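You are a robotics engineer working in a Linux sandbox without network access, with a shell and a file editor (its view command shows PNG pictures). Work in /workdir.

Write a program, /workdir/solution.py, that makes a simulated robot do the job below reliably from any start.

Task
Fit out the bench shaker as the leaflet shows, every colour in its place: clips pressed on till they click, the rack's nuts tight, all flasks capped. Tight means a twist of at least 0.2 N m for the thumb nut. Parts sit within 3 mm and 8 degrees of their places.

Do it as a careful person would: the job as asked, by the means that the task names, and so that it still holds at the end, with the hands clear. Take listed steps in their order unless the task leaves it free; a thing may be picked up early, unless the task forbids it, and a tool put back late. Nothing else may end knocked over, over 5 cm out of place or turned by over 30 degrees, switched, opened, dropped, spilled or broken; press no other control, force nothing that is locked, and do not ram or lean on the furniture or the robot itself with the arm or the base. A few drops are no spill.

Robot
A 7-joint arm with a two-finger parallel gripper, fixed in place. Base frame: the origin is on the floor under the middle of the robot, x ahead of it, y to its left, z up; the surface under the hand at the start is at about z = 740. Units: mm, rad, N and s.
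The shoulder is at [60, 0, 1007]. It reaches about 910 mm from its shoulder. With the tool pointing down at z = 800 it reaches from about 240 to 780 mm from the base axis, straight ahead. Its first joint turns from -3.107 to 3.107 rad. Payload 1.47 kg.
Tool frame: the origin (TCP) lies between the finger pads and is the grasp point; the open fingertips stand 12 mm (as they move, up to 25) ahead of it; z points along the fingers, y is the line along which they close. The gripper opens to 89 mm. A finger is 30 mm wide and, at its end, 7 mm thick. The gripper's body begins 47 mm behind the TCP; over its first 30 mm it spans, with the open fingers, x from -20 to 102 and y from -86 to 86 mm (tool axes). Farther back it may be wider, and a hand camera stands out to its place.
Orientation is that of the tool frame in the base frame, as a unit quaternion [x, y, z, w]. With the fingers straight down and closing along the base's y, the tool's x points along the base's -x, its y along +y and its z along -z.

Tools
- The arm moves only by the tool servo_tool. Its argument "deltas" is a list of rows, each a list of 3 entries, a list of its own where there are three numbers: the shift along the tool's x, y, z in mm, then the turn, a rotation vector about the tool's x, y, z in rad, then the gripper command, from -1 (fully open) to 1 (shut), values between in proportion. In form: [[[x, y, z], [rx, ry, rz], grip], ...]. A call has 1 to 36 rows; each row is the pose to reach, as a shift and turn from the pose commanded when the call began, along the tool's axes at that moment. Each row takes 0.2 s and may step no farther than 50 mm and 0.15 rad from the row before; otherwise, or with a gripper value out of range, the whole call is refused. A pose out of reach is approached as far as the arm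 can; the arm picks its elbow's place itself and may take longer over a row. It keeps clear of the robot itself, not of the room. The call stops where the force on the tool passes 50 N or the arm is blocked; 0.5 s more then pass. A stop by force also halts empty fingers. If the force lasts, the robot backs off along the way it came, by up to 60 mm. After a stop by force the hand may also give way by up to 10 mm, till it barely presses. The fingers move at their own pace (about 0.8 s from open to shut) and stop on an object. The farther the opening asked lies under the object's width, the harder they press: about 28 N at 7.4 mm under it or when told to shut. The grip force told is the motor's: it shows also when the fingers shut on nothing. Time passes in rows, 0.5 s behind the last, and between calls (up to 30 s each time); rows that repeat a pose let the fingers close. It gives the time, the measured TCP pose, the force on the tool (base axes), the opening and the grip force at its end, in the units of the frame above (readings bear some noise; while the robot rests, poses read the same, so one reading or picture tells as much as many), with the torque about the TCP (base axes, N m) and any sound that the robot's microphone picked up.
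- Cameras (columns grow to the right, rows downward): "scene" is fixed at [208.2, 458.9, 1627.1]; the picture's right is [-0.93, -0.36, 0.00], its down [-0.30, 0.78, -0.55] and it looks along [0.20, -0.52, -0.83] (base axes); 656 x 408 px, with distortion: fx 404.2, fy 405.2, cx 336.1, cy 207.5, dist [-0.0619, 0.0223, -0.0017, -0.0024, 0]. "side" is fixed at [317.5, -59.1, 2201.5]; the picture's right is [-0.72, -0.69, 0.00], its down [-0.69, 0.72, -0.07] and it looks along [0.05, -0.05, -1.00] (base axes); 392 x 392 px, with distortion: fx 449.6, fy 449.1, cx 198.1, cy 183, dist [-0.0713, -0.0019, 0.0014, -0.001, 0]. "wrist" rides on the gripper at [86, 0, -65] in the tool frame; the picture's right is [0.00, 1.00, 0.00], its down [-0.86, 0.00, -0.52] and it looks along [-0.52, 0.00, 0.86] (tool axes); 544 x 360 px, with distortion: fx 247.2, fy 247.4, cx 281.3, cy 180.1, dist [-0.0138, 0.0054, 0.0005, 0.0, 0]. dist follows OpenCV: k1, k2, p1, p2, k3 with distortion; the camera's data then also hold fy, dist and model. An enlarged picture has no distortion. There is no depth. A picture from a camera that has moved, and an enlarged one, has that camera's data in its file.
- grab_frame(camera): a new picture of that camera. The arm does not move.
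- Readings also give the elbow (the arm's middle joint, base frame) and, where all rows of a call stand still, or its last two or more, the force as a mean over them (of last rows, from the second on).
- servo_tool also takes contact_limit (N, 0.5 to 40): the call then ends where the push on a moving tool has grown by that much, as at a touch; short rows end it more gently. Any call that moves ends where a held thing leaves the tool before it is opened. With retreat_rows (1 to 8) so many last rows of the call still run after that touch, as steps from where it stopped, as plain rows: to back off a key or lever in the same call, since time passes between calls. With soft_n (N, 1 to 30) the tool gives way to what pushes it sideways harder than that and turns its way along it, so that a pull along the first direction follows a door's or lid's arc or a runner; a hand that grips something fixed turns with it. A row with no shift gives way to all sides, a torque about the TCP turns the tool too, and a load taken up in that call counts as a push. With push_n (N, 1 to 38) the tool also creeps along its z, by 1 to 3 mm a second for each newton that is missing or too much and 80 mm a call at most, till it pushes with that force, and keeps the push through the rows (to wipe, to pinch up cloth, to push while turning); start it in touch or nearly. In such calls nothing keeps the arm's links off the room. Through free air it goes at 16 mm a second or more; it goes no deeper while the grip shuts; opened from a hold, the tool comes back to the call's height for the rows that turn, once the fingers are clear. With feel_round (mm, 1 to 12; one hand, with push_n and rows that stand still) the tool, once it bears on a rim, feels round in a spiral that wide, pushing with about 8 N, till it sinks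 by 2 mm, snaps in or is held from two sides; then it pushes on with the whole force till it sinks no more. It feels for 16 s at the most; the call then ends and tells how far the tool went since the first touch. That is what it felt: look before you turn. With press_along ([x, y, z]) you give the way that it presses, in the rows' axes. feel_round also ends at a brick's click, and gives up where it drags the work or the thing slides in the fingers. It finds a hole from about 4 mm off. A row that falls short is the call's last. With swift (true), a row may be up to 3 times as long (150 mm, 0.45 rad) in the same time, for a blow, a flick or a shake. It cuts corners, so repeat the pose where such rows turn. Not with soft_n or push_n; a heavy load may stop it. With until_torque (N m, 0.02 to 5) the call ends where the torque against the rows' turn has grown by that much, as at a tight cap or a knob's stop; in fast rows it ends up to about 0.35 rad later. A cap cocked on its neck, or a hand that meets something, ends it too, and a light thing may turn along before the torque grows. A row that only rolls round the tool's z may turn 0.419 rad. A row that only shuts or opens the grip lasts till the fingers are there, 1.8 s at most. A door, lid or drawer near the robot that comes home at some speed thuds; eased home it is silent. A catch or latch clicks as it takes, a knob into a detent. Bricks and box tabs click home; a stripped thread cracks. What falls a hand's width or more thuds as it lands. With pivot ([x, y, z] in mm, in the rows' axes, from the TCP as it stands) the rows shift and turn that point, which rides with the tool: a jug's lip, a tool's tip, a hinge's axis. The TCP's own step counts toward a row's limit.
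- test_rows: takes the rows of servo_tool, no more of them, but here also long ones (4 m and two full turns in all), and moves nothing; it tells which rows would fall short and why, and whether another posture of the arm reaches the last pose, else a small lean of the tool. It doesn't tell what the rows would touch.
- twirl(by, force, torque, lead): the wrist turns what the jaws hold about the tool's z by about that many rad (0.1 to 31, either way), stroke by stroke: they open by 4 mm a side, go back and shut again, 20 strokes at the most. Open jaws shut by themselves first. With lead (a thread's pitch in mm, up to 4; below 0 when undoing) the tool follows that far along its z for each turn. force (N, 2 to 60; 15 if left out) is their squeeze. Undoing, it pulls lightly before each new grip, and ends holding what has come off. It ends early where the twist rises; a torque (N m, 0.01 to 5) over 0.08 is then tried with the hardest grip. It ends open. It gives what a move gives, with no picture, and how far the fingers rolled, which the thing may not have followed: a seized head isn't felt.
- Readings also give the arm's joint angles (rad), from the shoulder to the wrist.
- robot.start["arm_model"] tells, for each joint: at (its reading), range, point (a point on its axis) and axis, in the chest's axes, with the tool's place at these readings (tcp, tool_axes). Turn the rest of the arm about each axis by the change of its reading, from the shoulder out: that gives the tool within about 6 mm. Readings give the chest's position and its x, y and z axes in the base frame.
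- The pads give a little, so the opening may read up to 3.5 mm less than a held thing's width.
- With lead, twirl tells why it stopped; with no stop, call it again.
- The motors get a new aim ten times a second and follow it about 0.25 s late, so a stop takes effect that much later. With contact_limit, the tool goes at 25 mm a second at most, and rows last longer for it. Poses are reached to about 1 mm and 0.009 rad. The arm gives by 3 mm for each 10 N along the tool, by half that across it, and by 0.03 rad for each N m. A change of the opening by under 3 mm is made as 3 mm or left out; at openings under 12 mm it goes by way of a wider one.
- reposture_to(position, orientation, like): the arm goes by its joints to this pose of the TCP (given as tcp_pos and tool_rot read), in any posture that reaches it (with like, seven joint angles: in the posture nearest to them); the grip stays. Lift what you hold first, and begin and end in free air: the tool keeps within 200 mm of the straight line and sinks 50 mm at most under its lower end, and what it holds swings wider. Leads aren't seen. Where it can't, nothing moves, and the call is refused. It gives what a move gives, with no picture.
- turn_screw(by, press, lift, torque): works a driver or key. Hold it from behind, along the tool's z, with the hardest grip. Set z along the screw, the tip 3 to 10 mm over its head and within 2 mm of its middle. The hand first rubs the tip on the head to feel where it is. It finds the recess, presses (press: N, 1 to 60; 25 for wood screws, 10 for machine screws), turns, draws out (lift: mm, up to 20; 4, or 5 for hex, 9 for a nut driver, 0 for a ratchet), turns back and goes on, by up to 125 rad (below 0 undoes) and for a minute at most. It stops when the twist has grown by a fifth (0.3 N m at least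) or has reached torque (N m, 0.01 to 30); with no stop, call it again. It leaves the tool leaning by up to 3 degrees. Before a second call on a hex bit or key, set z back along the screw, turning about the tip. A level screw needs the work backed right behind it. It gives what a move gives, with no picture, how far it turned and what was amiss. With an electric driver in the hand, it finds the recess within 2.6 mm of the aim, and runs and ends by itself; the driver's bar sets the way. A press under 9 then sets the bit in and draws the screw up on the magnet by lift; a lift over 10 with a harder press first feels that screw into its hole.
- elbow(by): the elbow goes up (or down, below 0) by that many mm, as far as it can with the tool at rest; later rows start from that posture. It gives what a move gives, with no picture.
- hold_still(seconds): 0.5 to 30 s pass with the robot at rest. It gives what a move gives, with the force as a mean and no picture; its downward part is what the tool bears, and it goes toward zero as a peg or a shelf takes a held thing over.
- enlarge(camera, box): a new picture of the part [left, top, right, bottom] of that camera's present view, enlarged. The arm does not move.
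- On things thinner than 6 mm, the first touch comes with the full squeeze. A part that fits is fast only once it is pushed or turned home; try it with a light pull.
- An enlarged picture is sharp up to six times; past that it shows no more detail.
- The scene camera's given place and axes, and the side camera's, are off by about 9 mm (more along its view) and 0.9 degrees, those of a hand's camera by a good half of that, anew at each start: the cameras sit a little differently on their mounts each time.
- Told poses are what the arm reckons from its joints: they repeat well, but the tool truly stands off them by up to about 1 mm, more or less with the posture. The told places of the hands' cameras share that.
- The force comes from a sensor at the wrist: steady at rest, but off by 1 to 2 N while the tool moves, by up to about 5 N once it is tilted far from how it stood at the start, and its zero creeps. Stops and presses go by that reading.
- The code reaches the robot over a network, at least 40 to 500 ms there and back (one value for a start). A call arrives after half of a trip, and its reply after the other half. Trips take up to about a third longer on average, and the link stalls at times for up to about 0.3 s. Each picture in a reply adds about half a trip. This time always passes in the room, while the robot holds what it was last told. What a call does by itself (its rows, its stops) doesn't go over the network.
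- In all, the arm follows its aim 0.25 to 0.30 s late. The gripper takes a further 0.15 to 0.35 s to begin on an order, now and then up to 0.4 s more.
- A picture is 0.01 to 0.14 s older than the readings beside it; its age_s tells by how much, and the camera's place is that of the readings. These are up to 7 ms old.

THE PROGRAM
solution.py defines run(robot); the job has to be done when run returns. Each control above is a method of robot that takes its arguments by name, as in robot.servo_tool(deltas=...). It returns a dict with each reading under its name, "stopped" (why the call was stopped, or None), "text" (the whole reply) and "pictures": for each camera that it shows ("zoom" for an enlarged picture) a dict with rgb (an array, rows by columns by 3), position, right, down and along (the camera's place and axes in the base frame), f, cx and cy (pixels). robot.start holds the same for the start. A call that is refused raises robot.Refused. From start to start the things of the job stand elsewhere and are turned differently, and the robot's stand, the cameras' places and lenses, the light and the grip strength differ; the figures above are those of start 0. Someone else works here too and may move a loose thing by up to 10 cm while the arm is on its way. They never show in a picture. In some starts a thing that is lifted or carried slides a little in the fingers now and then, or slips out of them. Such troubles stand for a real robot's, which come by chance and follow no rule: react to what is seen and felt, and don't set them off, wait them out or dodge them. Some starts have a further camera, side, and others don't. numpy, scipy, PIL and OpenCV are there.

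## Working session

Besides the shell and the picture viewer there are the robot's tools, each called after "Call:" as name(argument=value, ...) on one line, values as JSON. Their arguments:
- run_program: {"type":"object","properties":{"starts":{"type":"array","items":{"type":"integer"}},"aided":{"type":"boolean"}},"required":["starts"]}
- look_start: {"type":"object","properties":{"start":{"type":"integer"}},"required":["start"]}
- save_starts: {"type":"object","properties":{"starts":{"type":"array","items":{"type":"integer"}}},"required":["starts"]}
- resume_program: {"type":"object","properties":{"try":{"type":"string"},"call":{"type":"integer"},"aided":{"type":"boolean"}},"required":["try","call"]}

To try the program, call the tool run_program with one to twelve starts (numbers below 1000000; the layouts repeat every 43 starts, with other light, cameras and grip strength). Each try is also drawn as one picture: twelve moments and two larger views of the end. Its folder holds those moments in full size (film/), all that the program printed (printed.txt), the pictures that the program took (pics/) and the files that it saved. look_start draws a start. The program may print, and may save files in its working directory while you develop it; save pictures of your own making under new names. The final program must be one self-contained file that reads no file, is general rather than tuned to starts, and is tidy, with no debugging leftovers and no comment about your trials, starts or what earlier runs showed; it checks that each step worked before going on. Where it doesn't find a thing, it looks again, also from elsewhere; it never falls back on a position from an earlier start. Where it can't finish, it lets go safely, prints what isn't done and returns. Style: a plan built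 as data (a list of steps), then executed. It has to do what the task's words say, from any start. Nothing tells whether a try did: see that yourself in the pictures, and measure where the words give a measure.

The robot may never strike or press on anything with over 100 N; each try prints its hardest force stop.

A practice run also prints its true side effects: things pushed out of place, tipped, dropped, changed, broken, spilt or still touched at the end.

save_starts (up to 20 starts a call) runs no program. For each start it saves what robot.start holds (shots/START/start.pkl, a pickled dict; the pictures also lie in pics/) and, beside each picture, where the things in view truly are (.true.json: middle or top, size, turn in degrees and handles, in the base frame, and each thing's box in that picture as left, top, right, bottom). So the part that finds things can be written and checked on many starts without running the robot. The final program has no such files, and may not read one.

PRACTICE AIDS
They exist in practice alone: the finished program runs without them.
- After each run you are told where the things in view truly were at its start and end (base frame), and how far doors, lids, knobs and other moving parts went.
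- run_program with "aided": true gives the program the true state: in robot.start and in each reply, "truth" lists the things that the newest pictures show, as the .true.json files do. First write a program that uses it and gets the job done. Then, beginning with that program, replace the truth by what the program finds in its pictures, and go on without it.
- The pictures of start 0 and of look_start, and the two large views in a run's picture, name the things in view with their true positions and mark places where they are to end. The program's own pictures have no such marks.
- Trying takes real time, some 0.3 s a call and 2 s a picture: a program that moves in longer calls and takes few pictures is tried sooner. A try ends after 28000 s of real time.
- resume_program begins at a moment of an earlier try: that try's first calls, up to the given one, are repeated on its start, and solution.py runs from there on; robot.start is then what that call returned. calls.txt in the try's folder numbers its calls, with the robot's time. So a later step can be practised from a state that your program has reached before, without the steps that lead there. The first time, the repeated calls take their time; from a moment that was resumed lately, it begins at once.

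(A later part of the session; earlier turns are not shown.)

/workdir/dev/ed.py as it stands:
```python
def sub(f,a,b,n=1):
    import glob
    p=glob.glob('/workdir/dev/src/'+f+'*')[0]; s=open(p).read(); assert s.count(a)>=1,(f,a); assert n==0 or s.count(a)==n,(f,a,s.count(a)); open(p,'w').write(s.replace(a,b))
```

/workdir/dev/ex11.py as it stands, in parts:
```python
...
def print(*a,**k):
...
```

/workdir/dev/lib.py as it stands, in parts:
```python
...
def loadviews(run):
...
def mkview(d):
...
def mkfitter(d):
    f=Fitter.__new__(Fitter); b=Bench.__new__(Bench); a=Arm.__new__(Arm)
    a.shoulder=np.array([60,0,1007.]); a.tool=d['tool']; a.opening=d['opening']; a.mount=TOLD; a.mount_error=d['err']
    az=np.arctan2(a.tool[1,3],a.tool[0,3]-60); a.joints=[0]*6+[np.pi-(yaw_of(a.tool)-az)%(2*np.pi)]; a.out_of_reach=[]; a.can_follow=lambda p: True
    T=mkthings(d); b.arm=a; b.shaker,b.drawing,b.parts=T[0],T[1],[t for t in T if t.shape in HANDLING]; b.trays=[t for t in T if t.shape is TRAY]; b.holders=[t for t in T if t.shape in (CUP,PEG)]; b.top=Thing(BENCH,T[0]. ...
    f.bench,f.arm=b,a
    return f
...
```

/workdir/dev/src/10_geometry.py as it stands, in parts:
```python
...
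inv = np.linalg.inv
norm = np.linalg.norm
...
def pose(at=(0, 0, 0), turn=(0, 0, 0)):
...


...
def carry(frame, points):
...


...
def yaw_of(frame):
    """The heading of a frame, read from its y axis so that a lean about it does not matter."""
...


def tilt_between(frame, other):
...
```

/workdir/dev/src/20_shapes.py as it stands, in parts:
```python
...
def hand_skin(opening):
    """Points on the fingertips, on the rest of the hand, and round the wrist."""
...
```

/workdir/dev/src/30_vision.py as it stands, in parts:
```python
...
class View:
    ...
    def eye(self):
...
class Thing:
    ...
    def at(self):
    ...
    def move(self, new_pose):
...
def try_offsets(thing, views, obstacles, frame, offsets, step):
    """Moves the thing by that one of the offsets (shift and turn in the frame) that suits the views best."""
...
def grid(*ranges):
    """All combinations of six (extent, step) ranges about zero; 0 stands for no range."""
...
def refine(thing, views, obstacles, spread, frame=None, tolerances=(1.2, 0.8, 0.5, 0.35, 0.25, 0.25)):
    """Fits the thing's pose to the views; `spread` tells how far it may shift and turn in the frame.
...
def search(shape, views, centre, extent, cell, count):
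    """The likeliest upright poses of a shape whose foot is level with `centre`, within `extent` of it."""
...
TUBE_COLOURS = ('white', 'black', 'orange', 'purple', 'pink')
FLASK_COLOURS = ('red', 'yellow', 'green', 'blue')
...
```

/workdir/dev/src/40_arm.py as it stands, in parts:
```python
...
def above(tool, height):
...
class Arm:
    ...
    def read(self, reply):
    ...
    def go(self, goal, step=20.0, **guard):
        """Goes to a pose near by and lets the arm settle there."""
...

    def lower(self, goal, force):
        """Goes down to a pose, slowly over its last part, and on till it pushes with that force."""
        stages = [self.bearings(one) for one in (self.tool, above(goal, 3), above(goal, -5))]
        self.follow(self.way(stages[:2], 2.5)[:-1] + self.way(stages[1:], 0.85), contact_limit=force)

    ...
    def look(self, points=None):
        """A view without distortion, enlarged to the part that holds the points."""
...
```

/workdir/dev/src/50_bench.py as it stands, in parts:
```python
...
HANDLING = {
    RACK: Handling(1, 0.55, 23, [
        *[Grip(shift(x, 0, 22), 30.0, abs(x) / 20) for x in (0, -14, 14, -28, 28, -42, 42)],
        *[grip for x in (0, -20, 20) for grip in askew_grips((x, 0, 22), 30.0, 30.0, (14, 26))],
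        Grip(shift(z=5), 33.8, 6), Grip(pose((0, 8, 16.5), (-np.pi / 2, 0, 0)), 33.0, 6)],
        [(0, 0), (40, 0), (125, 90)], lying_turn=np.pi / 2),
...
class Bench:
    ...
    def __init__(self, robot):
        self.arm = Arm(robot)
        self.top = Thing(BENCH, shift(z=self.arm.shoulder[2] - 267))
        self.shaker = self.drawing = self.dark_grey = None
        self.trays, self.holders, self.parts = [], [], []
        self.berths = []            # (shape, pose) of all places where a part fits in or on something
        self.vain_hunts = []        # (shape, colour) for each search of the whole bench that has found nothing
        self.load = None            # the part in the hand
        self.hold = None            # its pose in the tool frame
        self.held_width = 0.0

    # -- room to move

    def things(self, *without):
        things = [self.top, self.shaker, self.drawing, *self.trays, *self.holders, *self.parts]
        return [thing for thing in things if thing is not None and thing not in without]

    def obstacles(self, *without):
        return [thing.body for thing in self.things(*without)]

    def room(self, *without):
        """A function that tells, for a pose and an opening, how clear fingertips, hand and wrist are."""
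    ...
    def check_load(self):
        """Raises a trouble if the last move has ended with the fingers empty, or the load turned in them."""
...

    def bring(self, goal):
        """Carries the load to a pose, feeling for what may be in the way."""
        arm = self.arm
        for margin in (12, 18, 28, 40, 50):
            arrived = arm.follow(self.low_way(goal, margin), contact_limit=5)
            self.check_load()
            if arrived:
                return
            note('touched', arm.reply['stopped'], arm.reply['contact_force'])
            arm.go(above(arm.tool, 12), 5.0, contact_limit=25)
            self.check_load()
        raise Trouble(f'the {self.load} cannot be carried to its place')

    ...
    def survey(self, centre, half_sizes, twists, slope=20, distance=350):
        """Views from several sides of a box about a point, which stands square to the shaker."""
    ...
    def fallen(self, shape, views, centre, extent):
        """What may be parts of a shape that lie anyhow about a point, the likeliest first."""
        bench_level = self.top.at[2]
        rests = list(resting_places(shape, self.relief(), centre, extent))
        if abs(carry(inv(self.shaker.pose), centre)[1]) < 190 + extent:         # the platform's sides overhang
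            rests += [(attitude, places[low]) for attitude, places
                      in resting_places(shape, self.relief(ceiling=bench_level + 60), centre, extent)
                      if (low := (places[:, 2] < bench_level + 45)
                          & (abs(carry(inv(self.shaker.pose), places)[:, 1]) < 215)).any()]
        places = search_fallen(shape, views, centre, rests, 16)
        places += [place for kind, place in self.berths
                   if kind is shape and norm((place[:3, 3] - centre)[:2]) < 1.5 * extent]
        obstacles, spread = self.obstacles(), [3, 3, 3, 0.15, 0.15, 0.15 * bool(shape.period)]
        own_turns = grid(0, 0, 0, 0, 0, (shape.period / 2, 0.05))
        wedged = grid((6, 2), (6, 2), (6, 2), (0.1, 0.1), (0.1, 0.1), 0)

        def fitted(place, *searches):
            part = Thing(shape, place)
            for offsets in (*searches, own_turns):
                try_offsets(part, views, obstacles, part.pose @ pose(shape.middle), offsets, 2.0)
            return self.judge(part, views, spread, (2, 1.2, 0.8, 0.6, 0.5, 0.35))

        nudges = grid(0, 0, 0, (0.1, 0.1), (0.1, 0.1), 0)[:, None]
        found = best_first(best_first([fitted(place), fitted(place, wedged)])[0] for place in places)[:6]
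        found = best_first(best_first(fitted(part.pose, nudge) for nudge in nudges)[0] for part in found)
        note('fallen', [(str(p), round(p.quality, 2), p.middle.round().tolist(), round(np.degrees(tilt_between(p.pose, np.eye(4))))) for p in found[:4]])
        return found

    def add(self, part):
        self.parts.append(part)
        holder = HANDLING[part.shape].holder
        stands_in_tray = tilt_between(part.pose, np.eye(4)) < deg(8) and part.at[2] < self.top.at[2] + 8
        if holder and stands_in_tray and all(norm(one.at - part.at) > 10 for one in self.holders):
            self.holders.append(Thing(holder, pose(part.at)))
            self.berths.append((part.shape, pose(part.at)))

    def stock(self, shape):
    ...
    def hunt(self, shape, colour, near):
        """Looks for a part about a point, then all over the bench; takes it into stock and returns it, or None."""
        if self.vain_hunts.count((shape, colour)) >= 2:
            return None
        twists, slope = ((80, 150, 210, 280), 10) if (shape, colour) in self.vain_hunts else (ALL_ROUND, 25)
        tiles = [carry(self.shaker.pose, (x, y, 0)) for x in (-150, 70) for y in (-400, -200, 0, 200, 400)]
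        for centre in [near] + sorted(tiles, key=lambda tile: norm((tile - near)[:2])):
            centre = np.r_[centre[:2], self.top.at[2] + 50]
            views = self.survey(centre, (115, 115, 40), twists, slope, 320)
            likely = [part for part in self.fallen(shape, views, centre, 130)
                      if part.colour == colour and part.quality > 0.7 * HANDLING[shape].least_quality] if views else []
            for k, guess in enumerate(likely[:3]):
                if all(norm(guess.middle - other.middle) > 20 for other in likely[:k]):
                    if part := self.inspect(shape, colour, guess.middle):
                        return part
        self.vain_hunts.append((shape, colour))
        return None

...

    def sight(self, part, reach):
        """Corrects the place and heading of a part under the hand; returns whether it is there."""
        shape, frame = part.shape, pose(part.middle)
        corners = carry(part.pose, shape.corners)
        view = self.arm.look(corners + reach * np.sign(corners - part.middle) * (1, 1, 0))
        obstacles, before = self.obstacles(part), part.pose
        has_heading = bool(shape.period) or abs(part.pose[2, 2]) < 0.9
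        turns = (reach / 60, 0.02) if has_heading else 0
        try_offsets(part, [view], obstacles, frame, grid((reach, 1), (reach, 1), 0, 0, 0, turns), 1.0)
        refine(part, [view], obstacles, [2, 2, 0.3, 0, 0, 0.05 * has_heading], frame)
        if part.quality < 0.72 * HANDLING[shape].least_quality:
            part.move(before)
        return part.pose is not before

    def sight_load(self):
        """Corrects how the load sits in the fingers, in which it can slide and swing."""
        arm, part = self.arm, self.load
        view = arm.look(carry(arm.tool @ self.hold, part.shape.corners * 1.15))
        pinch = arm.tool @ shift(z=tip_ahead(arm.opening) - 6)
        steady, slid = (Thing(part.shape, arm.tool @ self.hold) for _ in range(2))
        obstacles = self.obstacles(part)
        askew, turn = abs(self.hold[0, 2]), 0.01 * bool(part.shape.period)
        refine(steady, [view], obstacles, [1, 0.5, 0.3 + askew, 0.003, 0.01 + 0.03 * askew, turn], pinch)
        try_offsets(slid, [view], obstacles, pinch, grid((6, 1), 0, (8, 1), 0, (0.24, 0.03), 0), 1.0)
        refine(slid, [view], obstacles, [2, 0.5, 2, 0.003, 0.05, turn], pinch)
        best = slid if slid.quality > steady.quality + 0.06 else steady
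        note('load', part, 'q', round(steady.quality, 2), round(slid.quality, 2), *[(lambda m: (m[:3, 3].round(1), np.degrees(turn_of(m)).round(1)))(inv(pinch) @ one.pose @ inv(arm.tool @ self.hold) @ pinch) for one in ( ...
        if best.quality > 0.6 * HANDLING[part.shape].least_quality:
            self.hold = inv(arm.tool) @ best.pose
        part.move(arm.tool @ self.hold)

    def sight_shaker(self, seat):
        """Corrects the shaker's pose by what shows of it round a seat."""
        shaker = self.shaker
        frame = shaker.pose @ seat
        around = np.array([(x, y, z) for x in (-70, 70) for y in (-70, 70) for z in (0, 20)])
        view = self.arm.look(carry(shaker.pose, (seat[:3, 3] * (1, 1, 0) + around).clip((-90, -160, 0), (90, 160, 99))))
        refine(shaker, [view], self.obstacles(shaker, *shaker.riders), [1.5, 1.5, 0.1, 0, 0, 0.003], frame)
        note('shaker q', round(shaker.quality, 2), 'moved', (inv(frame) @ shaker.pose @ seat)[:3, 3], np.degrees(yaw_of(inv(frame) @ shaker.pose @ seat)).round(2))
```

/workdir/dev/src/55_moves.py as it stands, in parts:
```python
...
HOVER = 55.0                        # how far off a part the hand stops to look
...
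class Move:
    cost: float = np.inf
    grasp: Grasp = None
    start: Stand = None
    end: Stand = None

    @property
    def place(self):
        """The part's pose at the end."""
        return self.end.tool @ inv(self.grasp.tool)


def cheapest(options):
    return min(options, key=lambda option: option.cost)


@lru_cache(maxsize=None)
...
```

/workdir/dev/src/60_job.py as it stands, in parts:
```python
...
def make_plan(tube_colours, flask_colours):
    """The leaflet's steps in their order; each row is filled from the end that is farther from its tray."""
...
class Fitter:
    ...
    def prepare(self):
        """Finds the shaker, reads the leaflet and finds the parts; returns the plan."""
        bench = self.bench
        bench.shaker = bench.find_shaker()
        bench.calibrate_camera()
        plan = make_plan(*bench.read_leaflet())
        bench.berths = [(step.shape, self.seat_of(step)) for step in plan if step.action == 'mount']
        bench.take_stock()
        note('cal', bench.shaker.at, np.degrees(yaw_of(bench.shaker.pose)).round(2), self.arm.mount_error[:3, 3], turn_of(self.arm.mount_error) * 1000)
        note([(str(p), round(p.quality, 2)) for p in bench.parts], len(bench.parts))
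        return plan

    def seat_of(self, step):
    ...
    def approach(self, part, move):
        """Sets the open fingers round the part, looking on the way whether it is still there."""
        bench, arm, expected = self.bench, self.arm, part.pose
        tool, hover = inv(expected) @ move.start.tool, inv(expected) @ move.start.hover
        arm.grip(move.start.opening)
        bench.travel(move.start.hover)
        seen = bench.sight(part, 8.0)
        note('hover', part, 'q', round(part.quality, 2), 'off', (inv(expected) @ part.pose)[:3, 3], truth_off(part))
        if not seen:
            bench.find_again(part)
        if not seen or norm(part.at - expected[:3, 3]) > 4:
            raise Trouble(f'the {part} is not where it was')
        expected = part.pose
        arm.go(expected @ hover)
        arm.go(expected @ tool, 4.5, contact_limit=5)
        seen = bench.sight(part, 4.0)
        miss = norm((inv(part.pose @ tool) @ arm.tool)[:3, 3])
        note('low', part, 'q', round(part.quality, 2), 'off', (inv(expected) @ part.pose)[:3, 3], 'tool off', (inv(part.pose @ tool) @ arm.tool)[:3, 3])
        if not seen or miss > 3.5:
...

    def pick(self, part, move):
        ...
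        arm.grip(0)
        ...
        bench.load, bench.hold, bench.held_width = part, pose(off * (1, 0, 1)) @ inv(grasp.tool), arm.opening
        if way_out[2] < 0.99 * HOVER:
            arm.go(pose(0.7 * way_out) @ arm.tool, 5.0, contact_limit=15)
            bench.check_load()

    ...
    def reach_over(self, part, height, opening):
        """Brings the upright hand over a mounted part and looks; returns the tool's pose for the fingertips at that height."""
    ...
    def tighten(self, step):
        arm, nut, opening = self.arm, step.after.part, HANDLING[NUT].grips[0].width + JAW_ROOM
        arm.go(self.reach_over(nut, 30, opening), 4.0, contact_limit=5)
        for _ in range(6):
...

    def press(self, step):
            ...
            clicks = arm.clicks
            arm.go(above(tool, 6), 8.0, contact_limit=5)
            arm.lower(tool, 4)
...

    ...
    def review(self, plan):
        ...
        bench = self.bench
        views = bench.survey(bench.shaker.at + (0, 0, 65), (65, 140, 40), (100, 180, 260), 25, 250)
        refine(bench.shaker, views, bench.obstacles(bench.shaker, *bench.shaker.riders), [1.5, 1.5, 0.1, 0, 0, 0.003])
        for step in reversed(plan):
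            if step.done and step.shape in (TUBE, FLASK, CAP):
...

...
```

View /tmp/a.png

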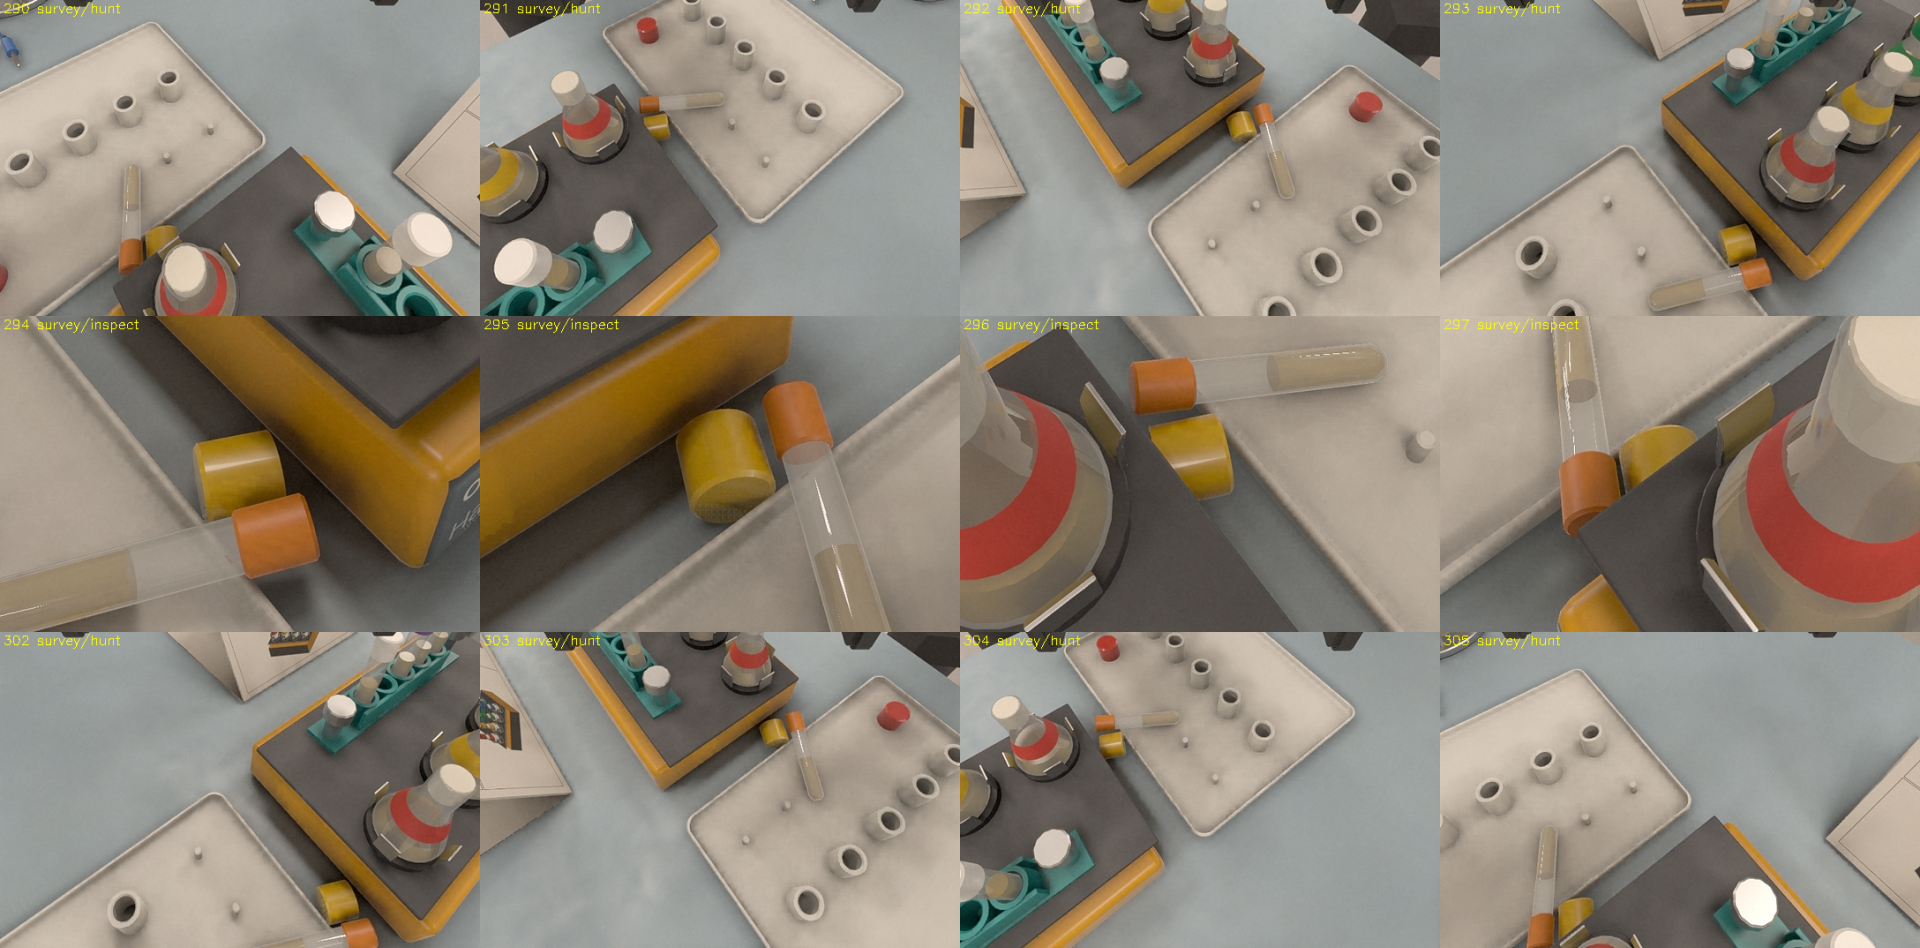

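```bash
cd /workdir && grep -n "orange" runs/021_start65/log.txt | cut -c1-250 | head -60
```

```text
7:[93 #46 v15] spot [('pink tube', 0.69, [273.0, 505.0, 744.0]), ('black tube', 0.68, [234.0, 466.0, 744.0]), ('orange tube', 0.65, [194.0, 426.0, 744.0]), ('white tube', 0.65, [313.0, 544.0, 744.0]), ('purple tube', 0.64, [353.0, 584.0, 744.0])]
10:[93 #46 v15] [('rack', 0.81), ('yellow flask', 0.86), ('green flask', 0.86), ('red flask', 0.86), ('blue flask', 0.84), ('clip', 0.7), ('clip', 0.69), ('clip', 0.68), ('clip', 0.66), ('green cap', 0.87), ('yellow cap', 0.85), ('red cap', 0.84), ('
206:[1465 #480 v122] fallen [('pink tube', 0.61, [318.0, 518.0, 753.0], 89), ('pink tube', 0.4, [314.0, 519.0, 753.0], 92), ('orange tube', 0.0, [317.0, 519.0, 753.0], 87), ('orange tube', 0.0, [318.0, 513.0, 768.0], 106)]
254:[1833 #608 v151] ===== mount the orange tube
255:[1833 #608 v151] move orange tube cost 1.5 lean -0.0 gcost 0.0 firm jaw 13 from [122.   0.  -0.  -0.] to [98.  0. -0. -0.] place [52.  28.   5.5] tilt 0.0
256:[1841 #613 v152] hover orange tube q 0.7 off [-0.32 -0.28 -0.21] true-est [-0.6, -0.0, 0.1] tilt 0
257:[1846 #616 v153] low orange tube q 0.69 off [-0.21 -0.14 -0.12] tool off [ 0.44 -0.26  0.47]
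259:[1865 #620 v153] DROP orange tube 65 91 [ 12.07 128.    12.88]
261:[1871 #625 v153] TROUBLE the orange tube has slipped
262:[1872 #626 v153] LOST orange tube [476.46 412.51 833.22]
263:[1901 #640 v157] fallen [('orange tube', 0.69, [352.0, 444.0, 758.0], 81), ('orange tube', 0.65, [352.0, 444.0, 758.0], 82), ('orange tube', 0.49, [355.0, 452.0, 773.0], 122), ('orange tube', 0.42, [405.0, 443.0, 762.0], 95)]
264:[1953 #652 v161] fallen [('orange tube', 0.69, [352.0, 444.0, 758.0], 81), ('orange tube', 0.52, [353.0, 446.0, 762.0], 86), ('orange tube', 0.44, [351.0, 444.0, 758.0], 104), ('orange tube', 0.4, [347.0, 440.0, 768.0], 94)]
265:[1953 #652 v161] found orange tube 0.69 [351.69 443.55 758.33] tilt 81 true-est [-0.7, 0.4, -0.3] tilt 81
266:[1953 #652 v161] ===== mount the orange tube
267:[1953 #652 v161] move orange tube cost 49.9 lean 70.0 gcost 7.0 firm jaw 13 from [ 80.  14. -11.  -1.] to [96.  0. 70.  0.] place [52.  28.   5.5] tilt 0.0
268:[1976 #657 v162] hover orange tube q 0.5 off [-0.29 -0.04 -2.94] true-est [1.3, -1.7, -0.1] tilt 81
270:[1981 #660 v163] low orange tube q 0.0 off [0. 0. 0.] tool off [-2.   -0.47 -0.78]
271:[2005 #673 v167] fallen [('orange tube', 0.7, [352.0, 444.0, 758.0], 81), ('orange tube', 0.53, [353.0, 446.0, 762.0], 86), ('orange tube', 0.42, [348.0, 441.0, 767.0], 93), ('orange tube', 0.31, [369.0, 432.0, 778.0], 118)]
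272:[2005 #673 v167] found orange tube 0.7 [351.82 443.53 758.23] tilt 81 true-est [-0.8, 0.5, -0.2] tilt 81
273:[2005 #673 v167] TROUBLE the fingers have not got round the orange tube
274:[2005 #673 v167] ===== mount the orange tube
275:[2005 #673 v167] move orange tube cost 50.6 lean 70.0 gcost 7.0 firm jaw 13 from [ 80.  14. -11.  -1.] to [96.  0. 70.  0.] place [52.  28.   5.5] tilt 0.0
276:[2040 #679 v168] hover orange tube q 0.5 off [-0.35 -0.46 -3.23] true-est [1.5, -1.8, -0.1] tilt 81
278:[2045 #682 v169] low orange tube q 0.0 off [ 0.  0. -0.] tool off [-2.08 -0.8  -1.08]
279:[2069 #695 v173] fallen [('orange tube', 0.69, [352.0, 444.0, 758.0], 81), ('orange tube', 0.53, [353.0, 445.0, 761.0], 85), ('orange tube', 0.46, [351.0, 445.0, 758.0], 104), ('orange tube', 0.38, [347.0, 440.0, 769.0], 95)]
280:[2069 #695 v173] found orange tube 0.69 [351.61 443.66 758.17] tilt 81 true-est [-0.6, 0.3, -0.2] tilt 81
281:[2069 #695 v173] TROUBLE the fingers have not got round the orange tube
282:[2069 #695 v173] ===== mount the orange tube
283:[2069 #695 v173] move orange tube cost 52.1 lean 70.0 gcost 7.0 firm jaw 13 from [ 80.  14. -11.  -1.] to [96.  0. 70.  0.] place [52.  28.   5.5] tilt 0.0
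284:[2103 #701 v174] hover orange tube q 0.47 off [ -1.65   1.06 -10.72] true-est [6.4, -7.9, -0.1] tilt 81
285:[2103 #701 v174] TROUBLE the orange tube is not where it was
286:[2103 #701 v174] ===== mount the orange tube
287:[2103 #701 v174] move orange tube cost 39.8 lean -70.0 gcost 7.0 firm jaw 13 from [255.   1.  11.   0.] to [276.  -0. -70.   0.] place [52.  28.   5.5] tilt 0.0
288:[2116 #707 v175] hover orange tube q 0.7 off [ 1.59 -0.41 10.89] true-est [-0.9, 0.3, -0.3] tilt 81
289:[2116 #707 v175] TROUBLE the orange tube is not where it was
290:[2116 #707 v175] ===== mount the orange tube
291:[2116 #707 v175] move orange tube cost 51.0 lean 70.0 gcost 7.0 firm jaw 13 from [ 80.  14. -11.  -1.] to [96.  0. 70.  0.] place [52.  28.   5.5] tilt 0.0
292:[2134 #713 v176] hover orange tube q 0.64 off [-0.67 -1.13 -5.54] true-est [3.1, -3.6, -0.1] tilt 81
293:[2134 #713 v176] TROUBLE the orange tube is not where it was
294:[2134 #713 v176] ===== mount the orange tube
295:[2134 #713 v176] move orange tube cost 44.1 lean -70.0 gcost 7.0 firm jaw 13 from [258.   1.  11.   0.] to [276.  -0. -70.   0.] place [52.  28.   5.5] tilt 0.0
296:[2148 #719 v177] hover orange tube q 0.75 off [0.76 0.77 5.6 ] true-est [-0.8, 0.5, -0.2] tilt 81
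297:[2148 #719 v177] TROUBLE the orange tube is not where it was
```

```bash
cd /workdir && sed -n '141,200p' runs/021_start62/log.txt | cut -c1-260
```

```text
[1256 #388 v93] LOST clip [ 513.59 -319.37  841.11]
[1286 #402 v97] fallen [('clip', 0.72, [514.0, -284.0, 764.0], 23), ('clip', 0.57, [514.0, -286.0, 763.0], 9), ('clip', 0.55, [514.0, -285.0, 751.0], 176), ('clip', 0.49, [514.0, -281.0, 768.0], 161)]
[1337 #414 v101] fallen [('clip', 0.8, [514.0, -284.0, 764.0], 22), ('clip', 0.41, [514.0, -285.0, 763.0], 16), ('clip', 0.38, [515.0, -288.0, 750.0], 166), ('clip', 0.37, [514.0, -287.0, 751.0], 173)]
[1337 #414 v101] found clip 0.8 [ 514.32 -283.7   764.19] tilt 22 
[1337 #414 v101] ===== mount the clip
[1337 #414 v101] move clip cost 9.2 lean 25.0 gcost 4.0 firm jaw 13 from [302.  -1.   3.  -0.] to [279.   0.  25.   0.] place [-42.  39.   2.] tilt 0.0
[1381 #420 v102] hover clip q 0.79 off [-0.05 -0.34 -0.45] 
[1386 #423 v103] low clip q 0.65 off [ 0.18 -0.04  0.13] tool off [ 0.4 -0.5  0.6]
[1388 #424 v103] grip 60.1 28.1 [-0.6, 0.2, 0.4]
[1392 #425 v103]     servo_tool {'contact_limit': 5} stopped in row 16: the force on the tool changed by as much   [513.6, -284.8, 833.9] F [-0.6, 0.1, -1.3] op 60.1 []
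[1393 #426 v103] touched None [-0.6, 0.2, -0.3]
[1397 #428 v103]     servo_tool {'contact_limit': 5} stopped in row 5: the force on the tool changed by as much a  [513.5, -280.8, 840.6] F [-0.7, 0.4, -0.1] op 60.1 []
[1398 #429 v103] touched None [-0.7, 0.4, -0.2]
[1401 #431 v103]     servo_tool {'contact_limit': 5} stopped in row 5: the force on the tool changed by as much a  [513.4, -279.6, 844.0] F [-0.3, -0.2, -1.0] op 60.1 []
[1402 #432 v103] touched None [-0.6, 0.1, -0.7]
[1405 #434 v103]     servo_tool {'contact_limit': 5} stopped in row 3: the force on the tool changed by as much a  [512.8, -276.6, 846.5] F [-0.6, 0.2, -0.2] op 60.1 []
[1406 #435 v103] touched None [-0.3, 0.4, -0.1]
[1409 #437 v103]     servo_tool {'contact_limit': 5} stopped in row 5: the force on the tool changed by as much a  [510.8, -274.0, 847.6] F [0.1, -0.1, -1.3] op 60.1 []
[1410 #438 v103] touched None [-0.5, 0.0, -0.1]
[1412 #439 v103] TROUBLE the clip cannot be carried to its place
[1413 #440 v103] ASIDE clip [ 507.69 -276.26  808.3 ]
[1413 #440 v103] move clip cost 15.4 lean 25.0 gcost 0.0 firm jaw None from [300.   1.   1.   0.] to [185.   0.  25.  -0.] place [-10. -80.   0.] tilt 0.0
[1416 #442 v103]     servo_tool {'contact_limit': 5} stopped in row 5: the force on the tool changed by as much a  [508.5, -271.2, 848.5] F [-0.3, 0.0, -0.2] op 60.1 []
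[1416 #443 v103] touched None [-0.7, 0.2, -0.3]
[1420 #445 v103]     servo_tool {'contact_limit': 5} stopped in row 5: the force on the tool changed by as much a  [505.8, -269.3, 848.7] F [-0.5, 0.0, -0.5] op 60.1 []
[1421 #446 v103] touched None [-0.6, 0.2, -0.3]
[1424 #448 v103]     servo_tool {'contact_limit': 5} stopped in row 6: the force on the tool changed by as much a  [502.4, -267.7, 851.0] F [-0.6, -1.4, 0.2] op 60.1 []
[1426 #449 v103] touched None [-0.3, -2.3, 0.0]
[1442 #454 v104] load clip q 0.2 0.26 (array([ 1. ,  0.1, -0.3]), array([ 0.1,  0.3, -0.6])) (array([ 6.4, -0.1, -2.4]), array([ 0. ,  6. , -0.4]))
[1442 #454 v104] off [ 0.43 -0.36 12.05]
[1444 #455 v104]     servo_tool {'contact_limit': 4} stopped in row 4: the force on the tool changed by as much a  [538.8, -178.3, 859.4] F [-1.0, 0.6, 0.5] op 60.1 []
[1446 #457 v104]     servo_tool {'contact_limit': 8.0} stopped in row 6: the force on the tool changed by as much a  [539.1, -178.0, 858.8] F [-0.7, -0.1, 0.7] op 60.1 []
[1447 #458 v104] down [-0.21  0.16  6.74] [-0.9, 0.4, 0.4] [-0.03, -0.06, -0.01]
[1477 #473 v108] fallen [('clip', 0.39, [519.0, -172.0, 827.0], 18), ('clip', 0.36, [518.0, -169.0, 820.0], 3), ('clip', 0.29, [517.0, -171.0, 821.0], 170), ('clip', 0.22, [527.0, -161.0, 845.0], 97)]
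[1526 #485 v112] fallen [('clip', 0.73, [514.0, -171.0, 828.0], 0), ('clip', 0.73, [514.0, -171.0, 828.0], 0), ('clip', 0.73, [514.0, -171.0, 828.0], 0), ('clip', 0.38, [663.0, -234.0, 802.0], 126)]
[1577 #497 v116] fallen [('clip', 0.86, [514.0, -171.0, 827.0], 0), ('clip', 0.86, [514.0, -171.0, 827.0], 0), ('clip', 0.86, [513.0, -171.0, 827.0], 0), ('clip', 0.83, [514.0, -171.0, 827.0], 2)]
[1577 #497 v116] found clip 0.86 [ 513.5  -171.02  827.08] tilt 0 
[1577 #497 v116] ===== mount the clip
[1577 #497 v116] move clip cost 0.4 lean -0.0 gcost 0.0 firm jaw 13 from [94.  0. -0. -0.] to [97. -0. -0.  0.] place [-42.  39.   2.] tilt 0.0
[1611 #502 v117] hover clip q 0.84 off [ 0.65  0.03 -0.58] 
[1616 #505 v118] low clip q 0.8 off [-0.36  0.08  0.2 ] tool off [-0.18  0.01  1.  ]
[1618 #506 v118] grip 60.1 28.2 [-0.6, 0.4, 0.5]
[1619 #507 v118]     servo_tool {'contact_limit': 5} stopped in row 2: the force on the tool changed by as much a  [513.8, -170.3, 849.5] F [-0.9, 0.4, 0.7] op 60.1 []
[1620 #508 v118] touched None [-1.0, 0.5, 0.4]
[1629 #512 v119] load clip q 0.8 0.8 (array([-0.4,  0.2,  0.2]), array([-0. ,  0.7,  0.3])) (array([-0.4,  0.2,  0.3]), array([-0. ,  0.7,  0.3]))
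[1629 #513 v120] shaker q 0.36 moved [-0.18  0.35 -0.02] -0.1
[1629 #513 v120] off [ 0.19  0.32 18.73]
[1634 #515 v120]     servo_tool {'contact_limit': 8.0} stopped in row 10: the force on the tool changed by as much   [518.9, -61.4, 856.0] F [-0.6, 0.5, 0.5] op 60.1 []
[1634 #516 v120] down [1.1  0.05 5.14] [-0.7, 0.8, 0.4] [-0.08, -0.06, -0.01]
[1636 #518 v121] load clip q 0.79 0.79 (array([-0., -0.,  0.]), array([-0. , -0. ,  0.3])) (array([-0., -0.,  0.]), array([-0. , -0. ,  0.3]))
[1636 #519 v122] shaker q 0.37 moved [-0.1   0.19  0.03] -0.07
[1636 #519 v122] off [-0.48  0.57 18.65]
[1640 #521 v122]     servo_tool {'contact_limit': 8.0} stopped in row 9: the force on the tool changed by as much a  [518.2, -61.7, 856.1] F [-0.6, 0.3, 0.8] op 59.8 []
[1641 #522 v122] down [ 0.61 -0.14  5.21] [-0.3, 0.3, 0.4] [-0.04, -0.08, 0.0]
[1643 #524 v123] load clip q 0.81 0.81 (array([ 0.,  0., -0.]), array([-0., -0.,  0.])) (array([-0.,  0., -0.]), array([-0. , -0. ,  0.1]))
[1643 #525 v124] shaker q 0.38 moved [0.1  0.09 0.03] -0.09
[1643 #525 v124] off [-0.29  0.29 19.06]
[1646 #527 v124]     servo_tool {'contact_limit': 8.0} stopped in row 8: the force on the tool changed by as much a  [518.1, -61.3, 856.1] F [-0.6, 0.6, 0.5] op 59.8 []
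[1648 #528 v124] down [0.59 0.15 5.21] [-0.6, 0.4, 0.2] [-0.03, -0.05, 0.0]
[1649 #529 v124] TROUBLE the clip does not go down into its place
```

```bash
cd /workdir && cp -r dev/src dev/src_021 && python3 - <<'E'
import re,glob,collections,numpy as np
Q=collections.defaultdict(list)
for f in sorted(glob.glob('runs/01[6-9]_*/log.txt')+glob.glob('runs/02*_*/log.txt')):
    if '021_start62' in f: continue
    cur=None
    for l in open(f):
        m=re.search(r'===== \w+ the (?:\w+ )?(\w+)$',l)
        if m: cur=m[1]
        m=re.search(r'v(\d+)\] shaker q ([\d.-]+) moved \[(.*?)\]',l)
        if m: Q[cur].append((float(m[2]),np.linalg.norm([float(x) for x in m[3].split()]),f[5:16],int(m[1])))
for k,v in Q.items():
    q=np.array([x[0] for x in v]); d=np.array([x[1] for x in v])
    print(k,len(v),'q',np.percentile(q,[0,1,5,50,100]).round(2),'moved',np.percentile(d,[50,95,100]).round(2),sorted(v)[:3])
E
```

```text
rack 32 q [0.64 0.64 0.64 0.81 0.86] moved [0.31 0.79 0.98] [(0.64, np.float64(0.22226110770892868), '020_start60', 33), (0.64, np.float64(0.2345207879911715), '020_start60', 31), (0.64, np.float64(0.28442925306655786), '020_start60', 35)]
nut 60 q [0.41 0.43 0.55 0.79 0.9 ] moved [0.43 0.99 1.04] [(0.41, np.float64(0.5407402333838309), '020_start55', 57), (0.44, np.float64(0.8663140308225418), '020_start55', 53), (0.45, np.float64(0.6433506042586733), '020_start55', 55)]
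clip 131 q [0.53 0.56 0.61 0.74 0.83] moved [0.39 0.87 1.05] [(0.53, np.float64(0.5982474404458409), '017_start15', 151), (0.55, np.float64(0.6322183167229497), '021_start67', 111), (0.57, np.float64(0.28861739379323625), '017_start42', 70)]
tube 150 q [0.37 0.41 0.67 0.78 0.86] moved [0.32 0.88 1.74] [(0.37, np.float64(1.4887578715157144), '020_start59', 113), (0.38, np.float64(0.0282842712474619), '020_start59', 115), (0.44, np.float64(0.2353720459187964), '020_start59', 121)]
flask 122 q [0.29 0.6  0.67 0.75 0.84] moved [0.45 0.99 1.61] [(0.29, np.float64(0.3367491648096547), '020_start45', 193), (0.59, np.float64(0.9920685460188726), '020_start59', 195), (0.64, np.float64(0.21236760581595301), '020_start59', 212)]
cap 105 q [0.39 0.44 0.56 0.75 0.85] moved [0.41 0.99 1.26] [(0.39, np.float64(0.5557877292636102), '020_start45', 249), (0.44, np.float64(0.6695520890864279), '021_start64', 208), (0.54, np.float64(0.2884441020371191), '020_start45', 229)]
```

```bash
cd /workdir && cat > /tmp/v2.py <<'E'
exec(open('/workdir/dev/lib.py').read())
import os
for run in sorted(os.listdir('runs')):
    if run<'016': continue
    try: V=loadviews(run)
    except Exception as e: continue
    first={};last={}
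    for d in V:
        for t in d['truth'] or []:
            first.setdefault(t['name'],np.array(t.get('centre',t.get('top')))); last[t['name']]=np.array(t.get('centre',t.get('top')))
    if not first: print(run,'no truth'); continue
    print(run,[(n,round(norm(last[n]-first[n]))) for n in first if not any(k in n for k in('cap','tube','flask','nut','rack')) and norm(last[n]-first[n])>1.5])
print(list(first))
E
python3 /tmp/v2.py; grep -h "not where it was" runs/01[67]*/log.txt | cut -c1-120
```

```text
016_start10 []
016_start18 []
016_start26 []
016_start3 no truth
017_start15 no truth
017_start30 []
017_start34 []
017_start42 no truth
017_start5 no truth
017_start6 []
018_start45 []
018_start47 []
018_start5 []
018_start50 []
018_start51 []
018_start52 []
018_start54 []
018_start55 []
018_start56 []
018_start57 []
018_start59 []
018_start60 []
019_start15 []
020_start45 []
020_start47 []
020_start51 []
020_start52 no truth
020_start55 []
020_start57 []
020_start59 []
020_start60 []
021_start62 []
021_start63 []
021_start64 []
021_start65 []
021_start66 []
021_start67 []
['shaker tube rack', 'white culture tube', 'orange culture tube', 'purple culture tube', 'pink culture tube', 'black culture tube', 'red taped flask', 'red slip cap', 'yellow taped flask', 'yellow slip cap', 'green taped flask', 'green slip cap', 'blue taped flask', 'blue slip cap', 'thumb nut']
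[1263 #423 v110] TROUBLE the green flask is not where it was
```

```bash
cd /workdir && cat > /tmp/e1.py <<'E'
exec(open('/workdir/dev/ed.py').read())
# berths follow the shaker
sub('50',"""        self.berths = []            # (shape, pose) of all places where a part fits in or on something
""","""        self.seats = []             # (shape, pose in the shaker's frame) of the places on the platform
""")
sub('50',"""    # -- room to move

""","""    @property
    def berths(self):
        \"\"\"Shape and pose for all places where a part fits in or on something.\"\"\"
        shapes = {handling.holder: shape for shape, handling in HANDLING.items()}
        return ([(shape, self.shaker.pose @ seat) for shape, seat in self.seats]
                + [(shapes[holder.shape], holder.pose) for holder in self.holders])

    # -- room to move

""")
sub('50',"""            self.berths.append((part.shape, pose(part.at)))
""","")
sub('60',"bench.berths = [(step.shape, self.seat_of(step)) for step in plan if step.action == 'mount']","bench.seats = [(step.shape, step.seat) for step in plan if step.action == 'mount']")
# overhang
sub('50',"""    def bring(self, goal):
""","""    def clear_overhang(self):
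        \"\"\"Draws a load that reaches under the platform's side out from there.\"\"\"
        arm, start = self.arm, self.arm.tool
        body = np.vstack([carry(self.hold, self.load.shape.skin), hand_skin(round(arm.opening))[0]])
        x, y, z = carry(inv(self.shaker.pose) @ start, body).T
        under = (abs(x) < 90) & (135 < abs(y)) & (abs(y) < 161) & (z < -5)
        if under.any():
            up, out = np.clip(-9 - z[under].max(), 0, 25), np.sign(y.mean()) * (165 - abs(y[under]).min())
            for offset in ((0, 0, up), (0, out, up)):
                arm.feel_to(pose(self.shaker.pose[:3, :3] @ offset) @ start)
                self.check_load()

    def bring(self, goal):
""")
sub('50',"arm.go(above(arm.tool, 12), 5.0, contact_limit=25)","arm.go(above(arm.tool, 12), 5.0, contact_limit=12)")
sub('40',"""    def lower(self, goal, force):
""","""    def feel_to(self, goal, force=5):
        \"\"\"Goes slowly to a pose near by, unless it meets something on two goes.\"\"\"
        return any(self.go(goal, 4.5, contact_limit=force) for _ in range(2))

    def lower(self, goal, force):
""")
sub('60',"arm.go(expected @ tool, 4.5, contact_limit=5)","arm.feel_to(expected @ tool)")
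sub('60',"arm.go(self.reach_over(nut, 30, opening), 4.0, contact_limit=5)","arm.feel_to(self.reach_over(nut, 30, opening))")
sub('60',"arm.go(above(tool, 6), 8.0, contact_limit=5)","arm.feel_to(above(tool, 6))")
sub('60',"""        if way_out[2] < 0.99 * HOVER:
            arm.go(pose(0.7 * way_out) @ arm.tool, 5.0, contact_limit=15)
""","""        bench.clear_overhang()
        if way_out[2] < 0.99 * HOVER:
            arm.feel_to(pose(0.7 * way_out) @ arm.tool, 10)
""")
# sight
s=open('/workdir/dev/src/50_bench.py').read()
a=s.index("    def sight(self, part, reach):"); b=s.index("    def sight_load(self):")
s=s[:a]+'''    def sight(self, part, reach, if_hidden=False):
        """Corrects the place and heading of a part under the hand; returns whether it is there."""
        shape, frame = part.shape, pose(part.middle)
        corners = carry(part.pose, shape.corners)
        view = self.arm.look(corners + reach * np.sign(corners - part.middle) * (1, 1, 0))
        steady, moved = (Thing(shape, part.pose) for _ in range(2))
        obstacles = self.obstacles(part)
        has_heading = bool(shape.period) or abs(part.pose[2, 2]) < 0.9
        turns, spread = (reach / 60, 0.02) if has_heading else 0, [2, 2, 0.3, 0, 0, 0.05 * has_heading]
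        if refine(steady, [view], obstacles, spread, frame) < 12:
            note('hidden')
            return if_hidden
        try_offsets(moved, [view], obstacles, frame, grid((reach, 1), (reach, 1), 0, 0, 0, turns), 1.0)
        refine(moved, [view], obstacles, spread, frame)
        best = moved if moved.quality > steady.quality + 0.1 else steady
        note('sight', round(steady.quality, 2), round(moved.quality, 2), (inv(steady.pose) @ moved.pose)[:3, 3])
        part.quality = best.quality
        if seen := best.quality > 0.72 * HANDLING[shape].least_quality:
            part.move(best.pose)
        return seen

'''+s[b:]
a=s.index("    def sight_shaker(self, seat):")
s=s[:a]+'''    def fit_shaker(self, views, frame):
        """Corrects the shaker's pose by the views, turning it about the frame; searches farther if it has slid."""
        shaker = self.shaker
        obstacles = self.obstacles(shaker, *shaker.riders)
        refine(shaker, views, obstacles, [1.5, 1.5, 0.1, 0, 0, 0.003], frame)
        if shaker.quality < 0.55:
            steady, to_beat = shaker.pose, max(shaker.quality + 0.15, 0.55)
            try_offsets(shaker, views, obstacles, frame, grid((24, 3), (24, 3), 0, 0, 0, (0.08, 0.02)), 3.0)
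            refine(shaker, views, obstacles, [3, 3, 0.1, 0, 0, 0.02], frame, (2.5, 1.5, 1, 0.6, 0.35, 0.25))
            note('wide', round(to_beat, 2), round(shaker.quality, 2), (inv(steady) @ shaker.pose)[:3, 3])
            if shaker.quality < to_beat:
                shaker.move(steady)

    def sight_shaker(self, seat):
        """Corrects the shaker's pose by what shows of it round a seat."""
        shaker = self.shaker
        frame = shaker.pose @ seat
        around = seat[:3, 3] * (1, 1, 0) + list(itertools.product((-70, 70), (-70, 70), (0, 20)))
        self.fit_shaker([self.arm.look(carry(shaker.pose, around.clip((-90, -160, 0), (90, 160, 20))))], frame)
        note('shaker q', round(shaker.quality, 2), 'moved', (inv(frame) @ shaker.pose @ seat)[:3, 3], np.degrees(yaw_of(inv(frame) @ shaker.pose @ seat)).round(2))

    def survey_shaker(self):
        """Views of the whole platform, by which the shaker's pose is corrected."""
        views = self.survey(self.shaker.at + (0, 0, 65), (65, 140, 40), (100, 180, 260), 25, 250)
        self.fit_shaker(views, self.shaker.pose)
        note('survey q', round(self.shaker.quality, 2))
        return views

'''
open('/workdir/dev/src/50_bench.py','w').write(s)
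sub('60',"""        views = bench.survey(bench.shaker.at + (0, 0, 65), (65, 140, 40), (100, 180, 260), 25, 250)
        refine(bench.shaker, views, bench.obstacles(bench.shaker, *bench.shaker.riders), [1.5, 1.5, 0.1, 0, 0, 0.003])
""","""        views = bench.survey_shaker()
""")
sub('60',"seen = bench.sight(part, 8.0)","seen = bench.sight(part, 8.0, if_hidden=True)")
sub('60',"""        seen = bench.sight(part, 4.0)
        miss""","""        seen = bench.sight(part, 4.0, if_hidden=True)
        miss""")
sub('50',"""        bench_level = self.top.at[2]
        rests""","""        if not views:
            return []
        bench_level = self.top.at[2]
        rests""")
sub('50',"""HANDLING[shape].least_quality] if views else []""","""HANDLING[shape].least_quality]""")
E
python3 /tmp/e1.py
python3 - <<'E'
s=open('/workdir/dev/lib.py').read()
a=s.index("b.berths=["); b=s.index("b.hold=d['hold']")
s=s[:a]+"b.seats=[(s.shape,s.seat) for s in make_plan(TUBE_COLOURS,FLASK_COLOURS) if s.action=='mount']; "+s[b:]
open('/workdir/dev/lib.py','w').write(s)
E
cat > dev/t12.py <<'E'
exec(open('/workdir/dev/lib.py').read())
# regression of sight() on recorded views
import collections
N=[]
def note(*a): N.append(a)
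for run in sys.argv[1:]:
    V=loadviews(run); n=0
    for i,d in enumerate(V):
        if not d['by'].startswith('sight/') or not d['fits']: continue
        f=mkfitter(d); b=f.bench; v=mkview(d); b.arm.look=lambda p=None: v
        nm,c,p,q,_=d['fits'][-1]
        part=min((t for t in b.parts if t.shape.name==nm and t.colour==c),key=lambda t:norm(t.at-p[:3,3])); prior=part.pose
        reach=8. if d['by']=='sight/approach' and V[i-1]['by']!='sight/approach' or norm(p[:3,3]-prior[:3,3])>5 else 4.
        N.clear(); seen=b.sight(part,reach,None); n+=1
        T=[t for t in (d['truth'] or []) if nm in t['name'] and c in t['name'] and (nm=='rack')==('rack' in t['name'])]
        err=lambda P:min((norm((np.array(t['centre'])-carry(P,part.shape.middle))[:2]) for t in T),default=-1)
        if not seen or norm(part.at-p[:3,3])>.6:
            print(run,i,d['by'],part,'tilt',round(np.degrees(tilt_between(prior,np.eye(4)))),'seen',seen,'old q',round(q,2),N[0][1:3],'err prior/old/new',round(err(prior),1),round(err(p),1),round(err(part.pose),1))
    print(run,n,flush=True)
E
(timeout 550 python3 dev/t12.py 021_start65 021_start63 021_start64 016_start10 020_start45 > /tmp/o1.txt 2>&1 &  timeout 550 python3 dev/t12.py 021_start66 021_start67 020_start59 020_start55 020_start60 > /tmp/o2.txt 2>&1; wait); cat /tmp/o1.txt /tmp/o2.txt
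```

```text
021_start65 16 sight/approach rack tilt 0 seen False old q 0.05 (-0.08, 0.05) err prior/old/new 48.4 55.0 48.4
021_start65 68 sight/approach nut tilt 80 seen True old q 0.66 (0.67, 0.66) err prior/old/new 1.0 1.1 1.4
021_start65 148 sight/approach purple tube tilt 89 seen True old q 0.76 (0.76, 0.76) err prior/old/new 1.3 1.9 1.2
021_start65 162 sight/approach orange tube tilt 81 seen None old q 0.5 () err prior/old/new 0.8 2.2 0.8
021_start65 163 sight/approach orange tube tilt 81 seen None old q 0.0 () err prior/old/new 2.2 2.2 2.2
021_start65 168 sight/approach orange tube tilt 81 seen None old q 0.5 () err prior/old/new 0.9 2.4 0.9
021_start65 169 sight/approach orange tube tilt 81 seen None old q 0.0 () err prior/old/new 2.4 2.4 2.4
021_start65 174 sight/approach orange tube tilt 81 seen True old q 0.47 (0.53, 0.47) err prior/old/new 0.7 10.2 1.3
021_start65 176 sight/approach orange tube tilt 81 seen None old q 0.64 () err prior/old/new 1.0 4.8 1.0
021_start65 195 sight/approach white tube tilt 81 seen True old q 0.74 (0.72, 0.74) err prior/old/new 1.3 3.5 1.5
021_start65 208 sight/approach white tube tilt 76 seen True old q 0.63 (0.6, 0.63) err prior/old/new 1.3 1.6 1.2
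021_start65 97
021_start63 66 sight/approach clip tilt 13 seen True old q 0.65 (0.63, 0.65) err prior/old/new -1 -1 -1
021_start63 78 sight/approach clip tilt 0 seen True old q 0.84 (0.8, 0.84) err prior/old/new -1 -1 -1
021_start63 87 sight/approach clip tilt 0 seen True old q 0.62 (0.66, 0.62) err prior/old/new -1 -1 -1
021_start63 123 sight/approach black tube tilt 82 seen True old q 0.77 (0.76, 0.77) err prior/old/new 0.6 1.4 0.3
021_start63 152 sight/confirm purple tube tilt 0 seen True old q 0.63 (0.63, 0.63) err prior/old/new 0.2 0.5 1.3
021_start63 93
021_start64 110 sight/approach purple tube tilt 88 seen True old q 0.78 (0.8, 0.78) err prior/old/new 1.3 3.8 1.2
021_start64 134 sight/approach white tube tilt 0 seen True old q 0.47 (0.48, 0.47) err prior/old/new 3.8 3.5 3.0
021_start64 193 sight/approach green cap tilt 180 seen True old q 0.51 (0.52, 0.51) err prior/old/new 0.8 0.3 1.3
021_start64 234 sight/approach red cap tilt 0 seen False old q 0.1 (0.02, 0.1) err prior/old/new 83.1 88.1 83.1
021_start64 251 sight/approach white tube tilt 88 seen True old q 0.67 (0.68, 0.67) err prior/old/new 1.7 2.0 1.5
021_start64 252 sight/approach white tube tilt 88 seen True old q 0.63 (0.63, 0.63) err prior/old/new 2.0 1.7 1.8
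021_start64 94
016_start10 68
020_start45 32 sight/approach nut tilt 0 seen None old q 0.33 () err prior/old/new 0.2 3.4 0.2
020_start45 223 sight/approach blue cap tilt 89 seen True old q 0.48 (0.44, 0.48) err prior/old/new 1.9 0.5 1.9
020_start45 98
021_start66 105 sight/approach purple tube tilt 90 seen True old q 0.73 (0.68, 0.73) err prior/old/new 0.6 0.7 0.2
021_start66 86
021_start67 53 sight/approach nut tilt 80 seen True old q 0.64 (0.65, 0.64) err prior/old/new 0.8 0.3 0.7
021_start67 91
020_start59 88
020_start55 58 sight/confirm nut tilt 0 seen True old q 0.54 (0.58, 0.54) err prior/old/new 2.0 0.4 1.7
020_start55 83
020_start60 47 sight/approach rack tilt 90 seen True old q 0.54 (0.53, 0.54) err prior/old/new 97.1 97.3 97.8
020_start60 48 sight/approach rack tilt 90 seen True old q 0.49 (0.3, 0.49) err prior/old/new 97.3 92.4 92.9
020_start60 59
```

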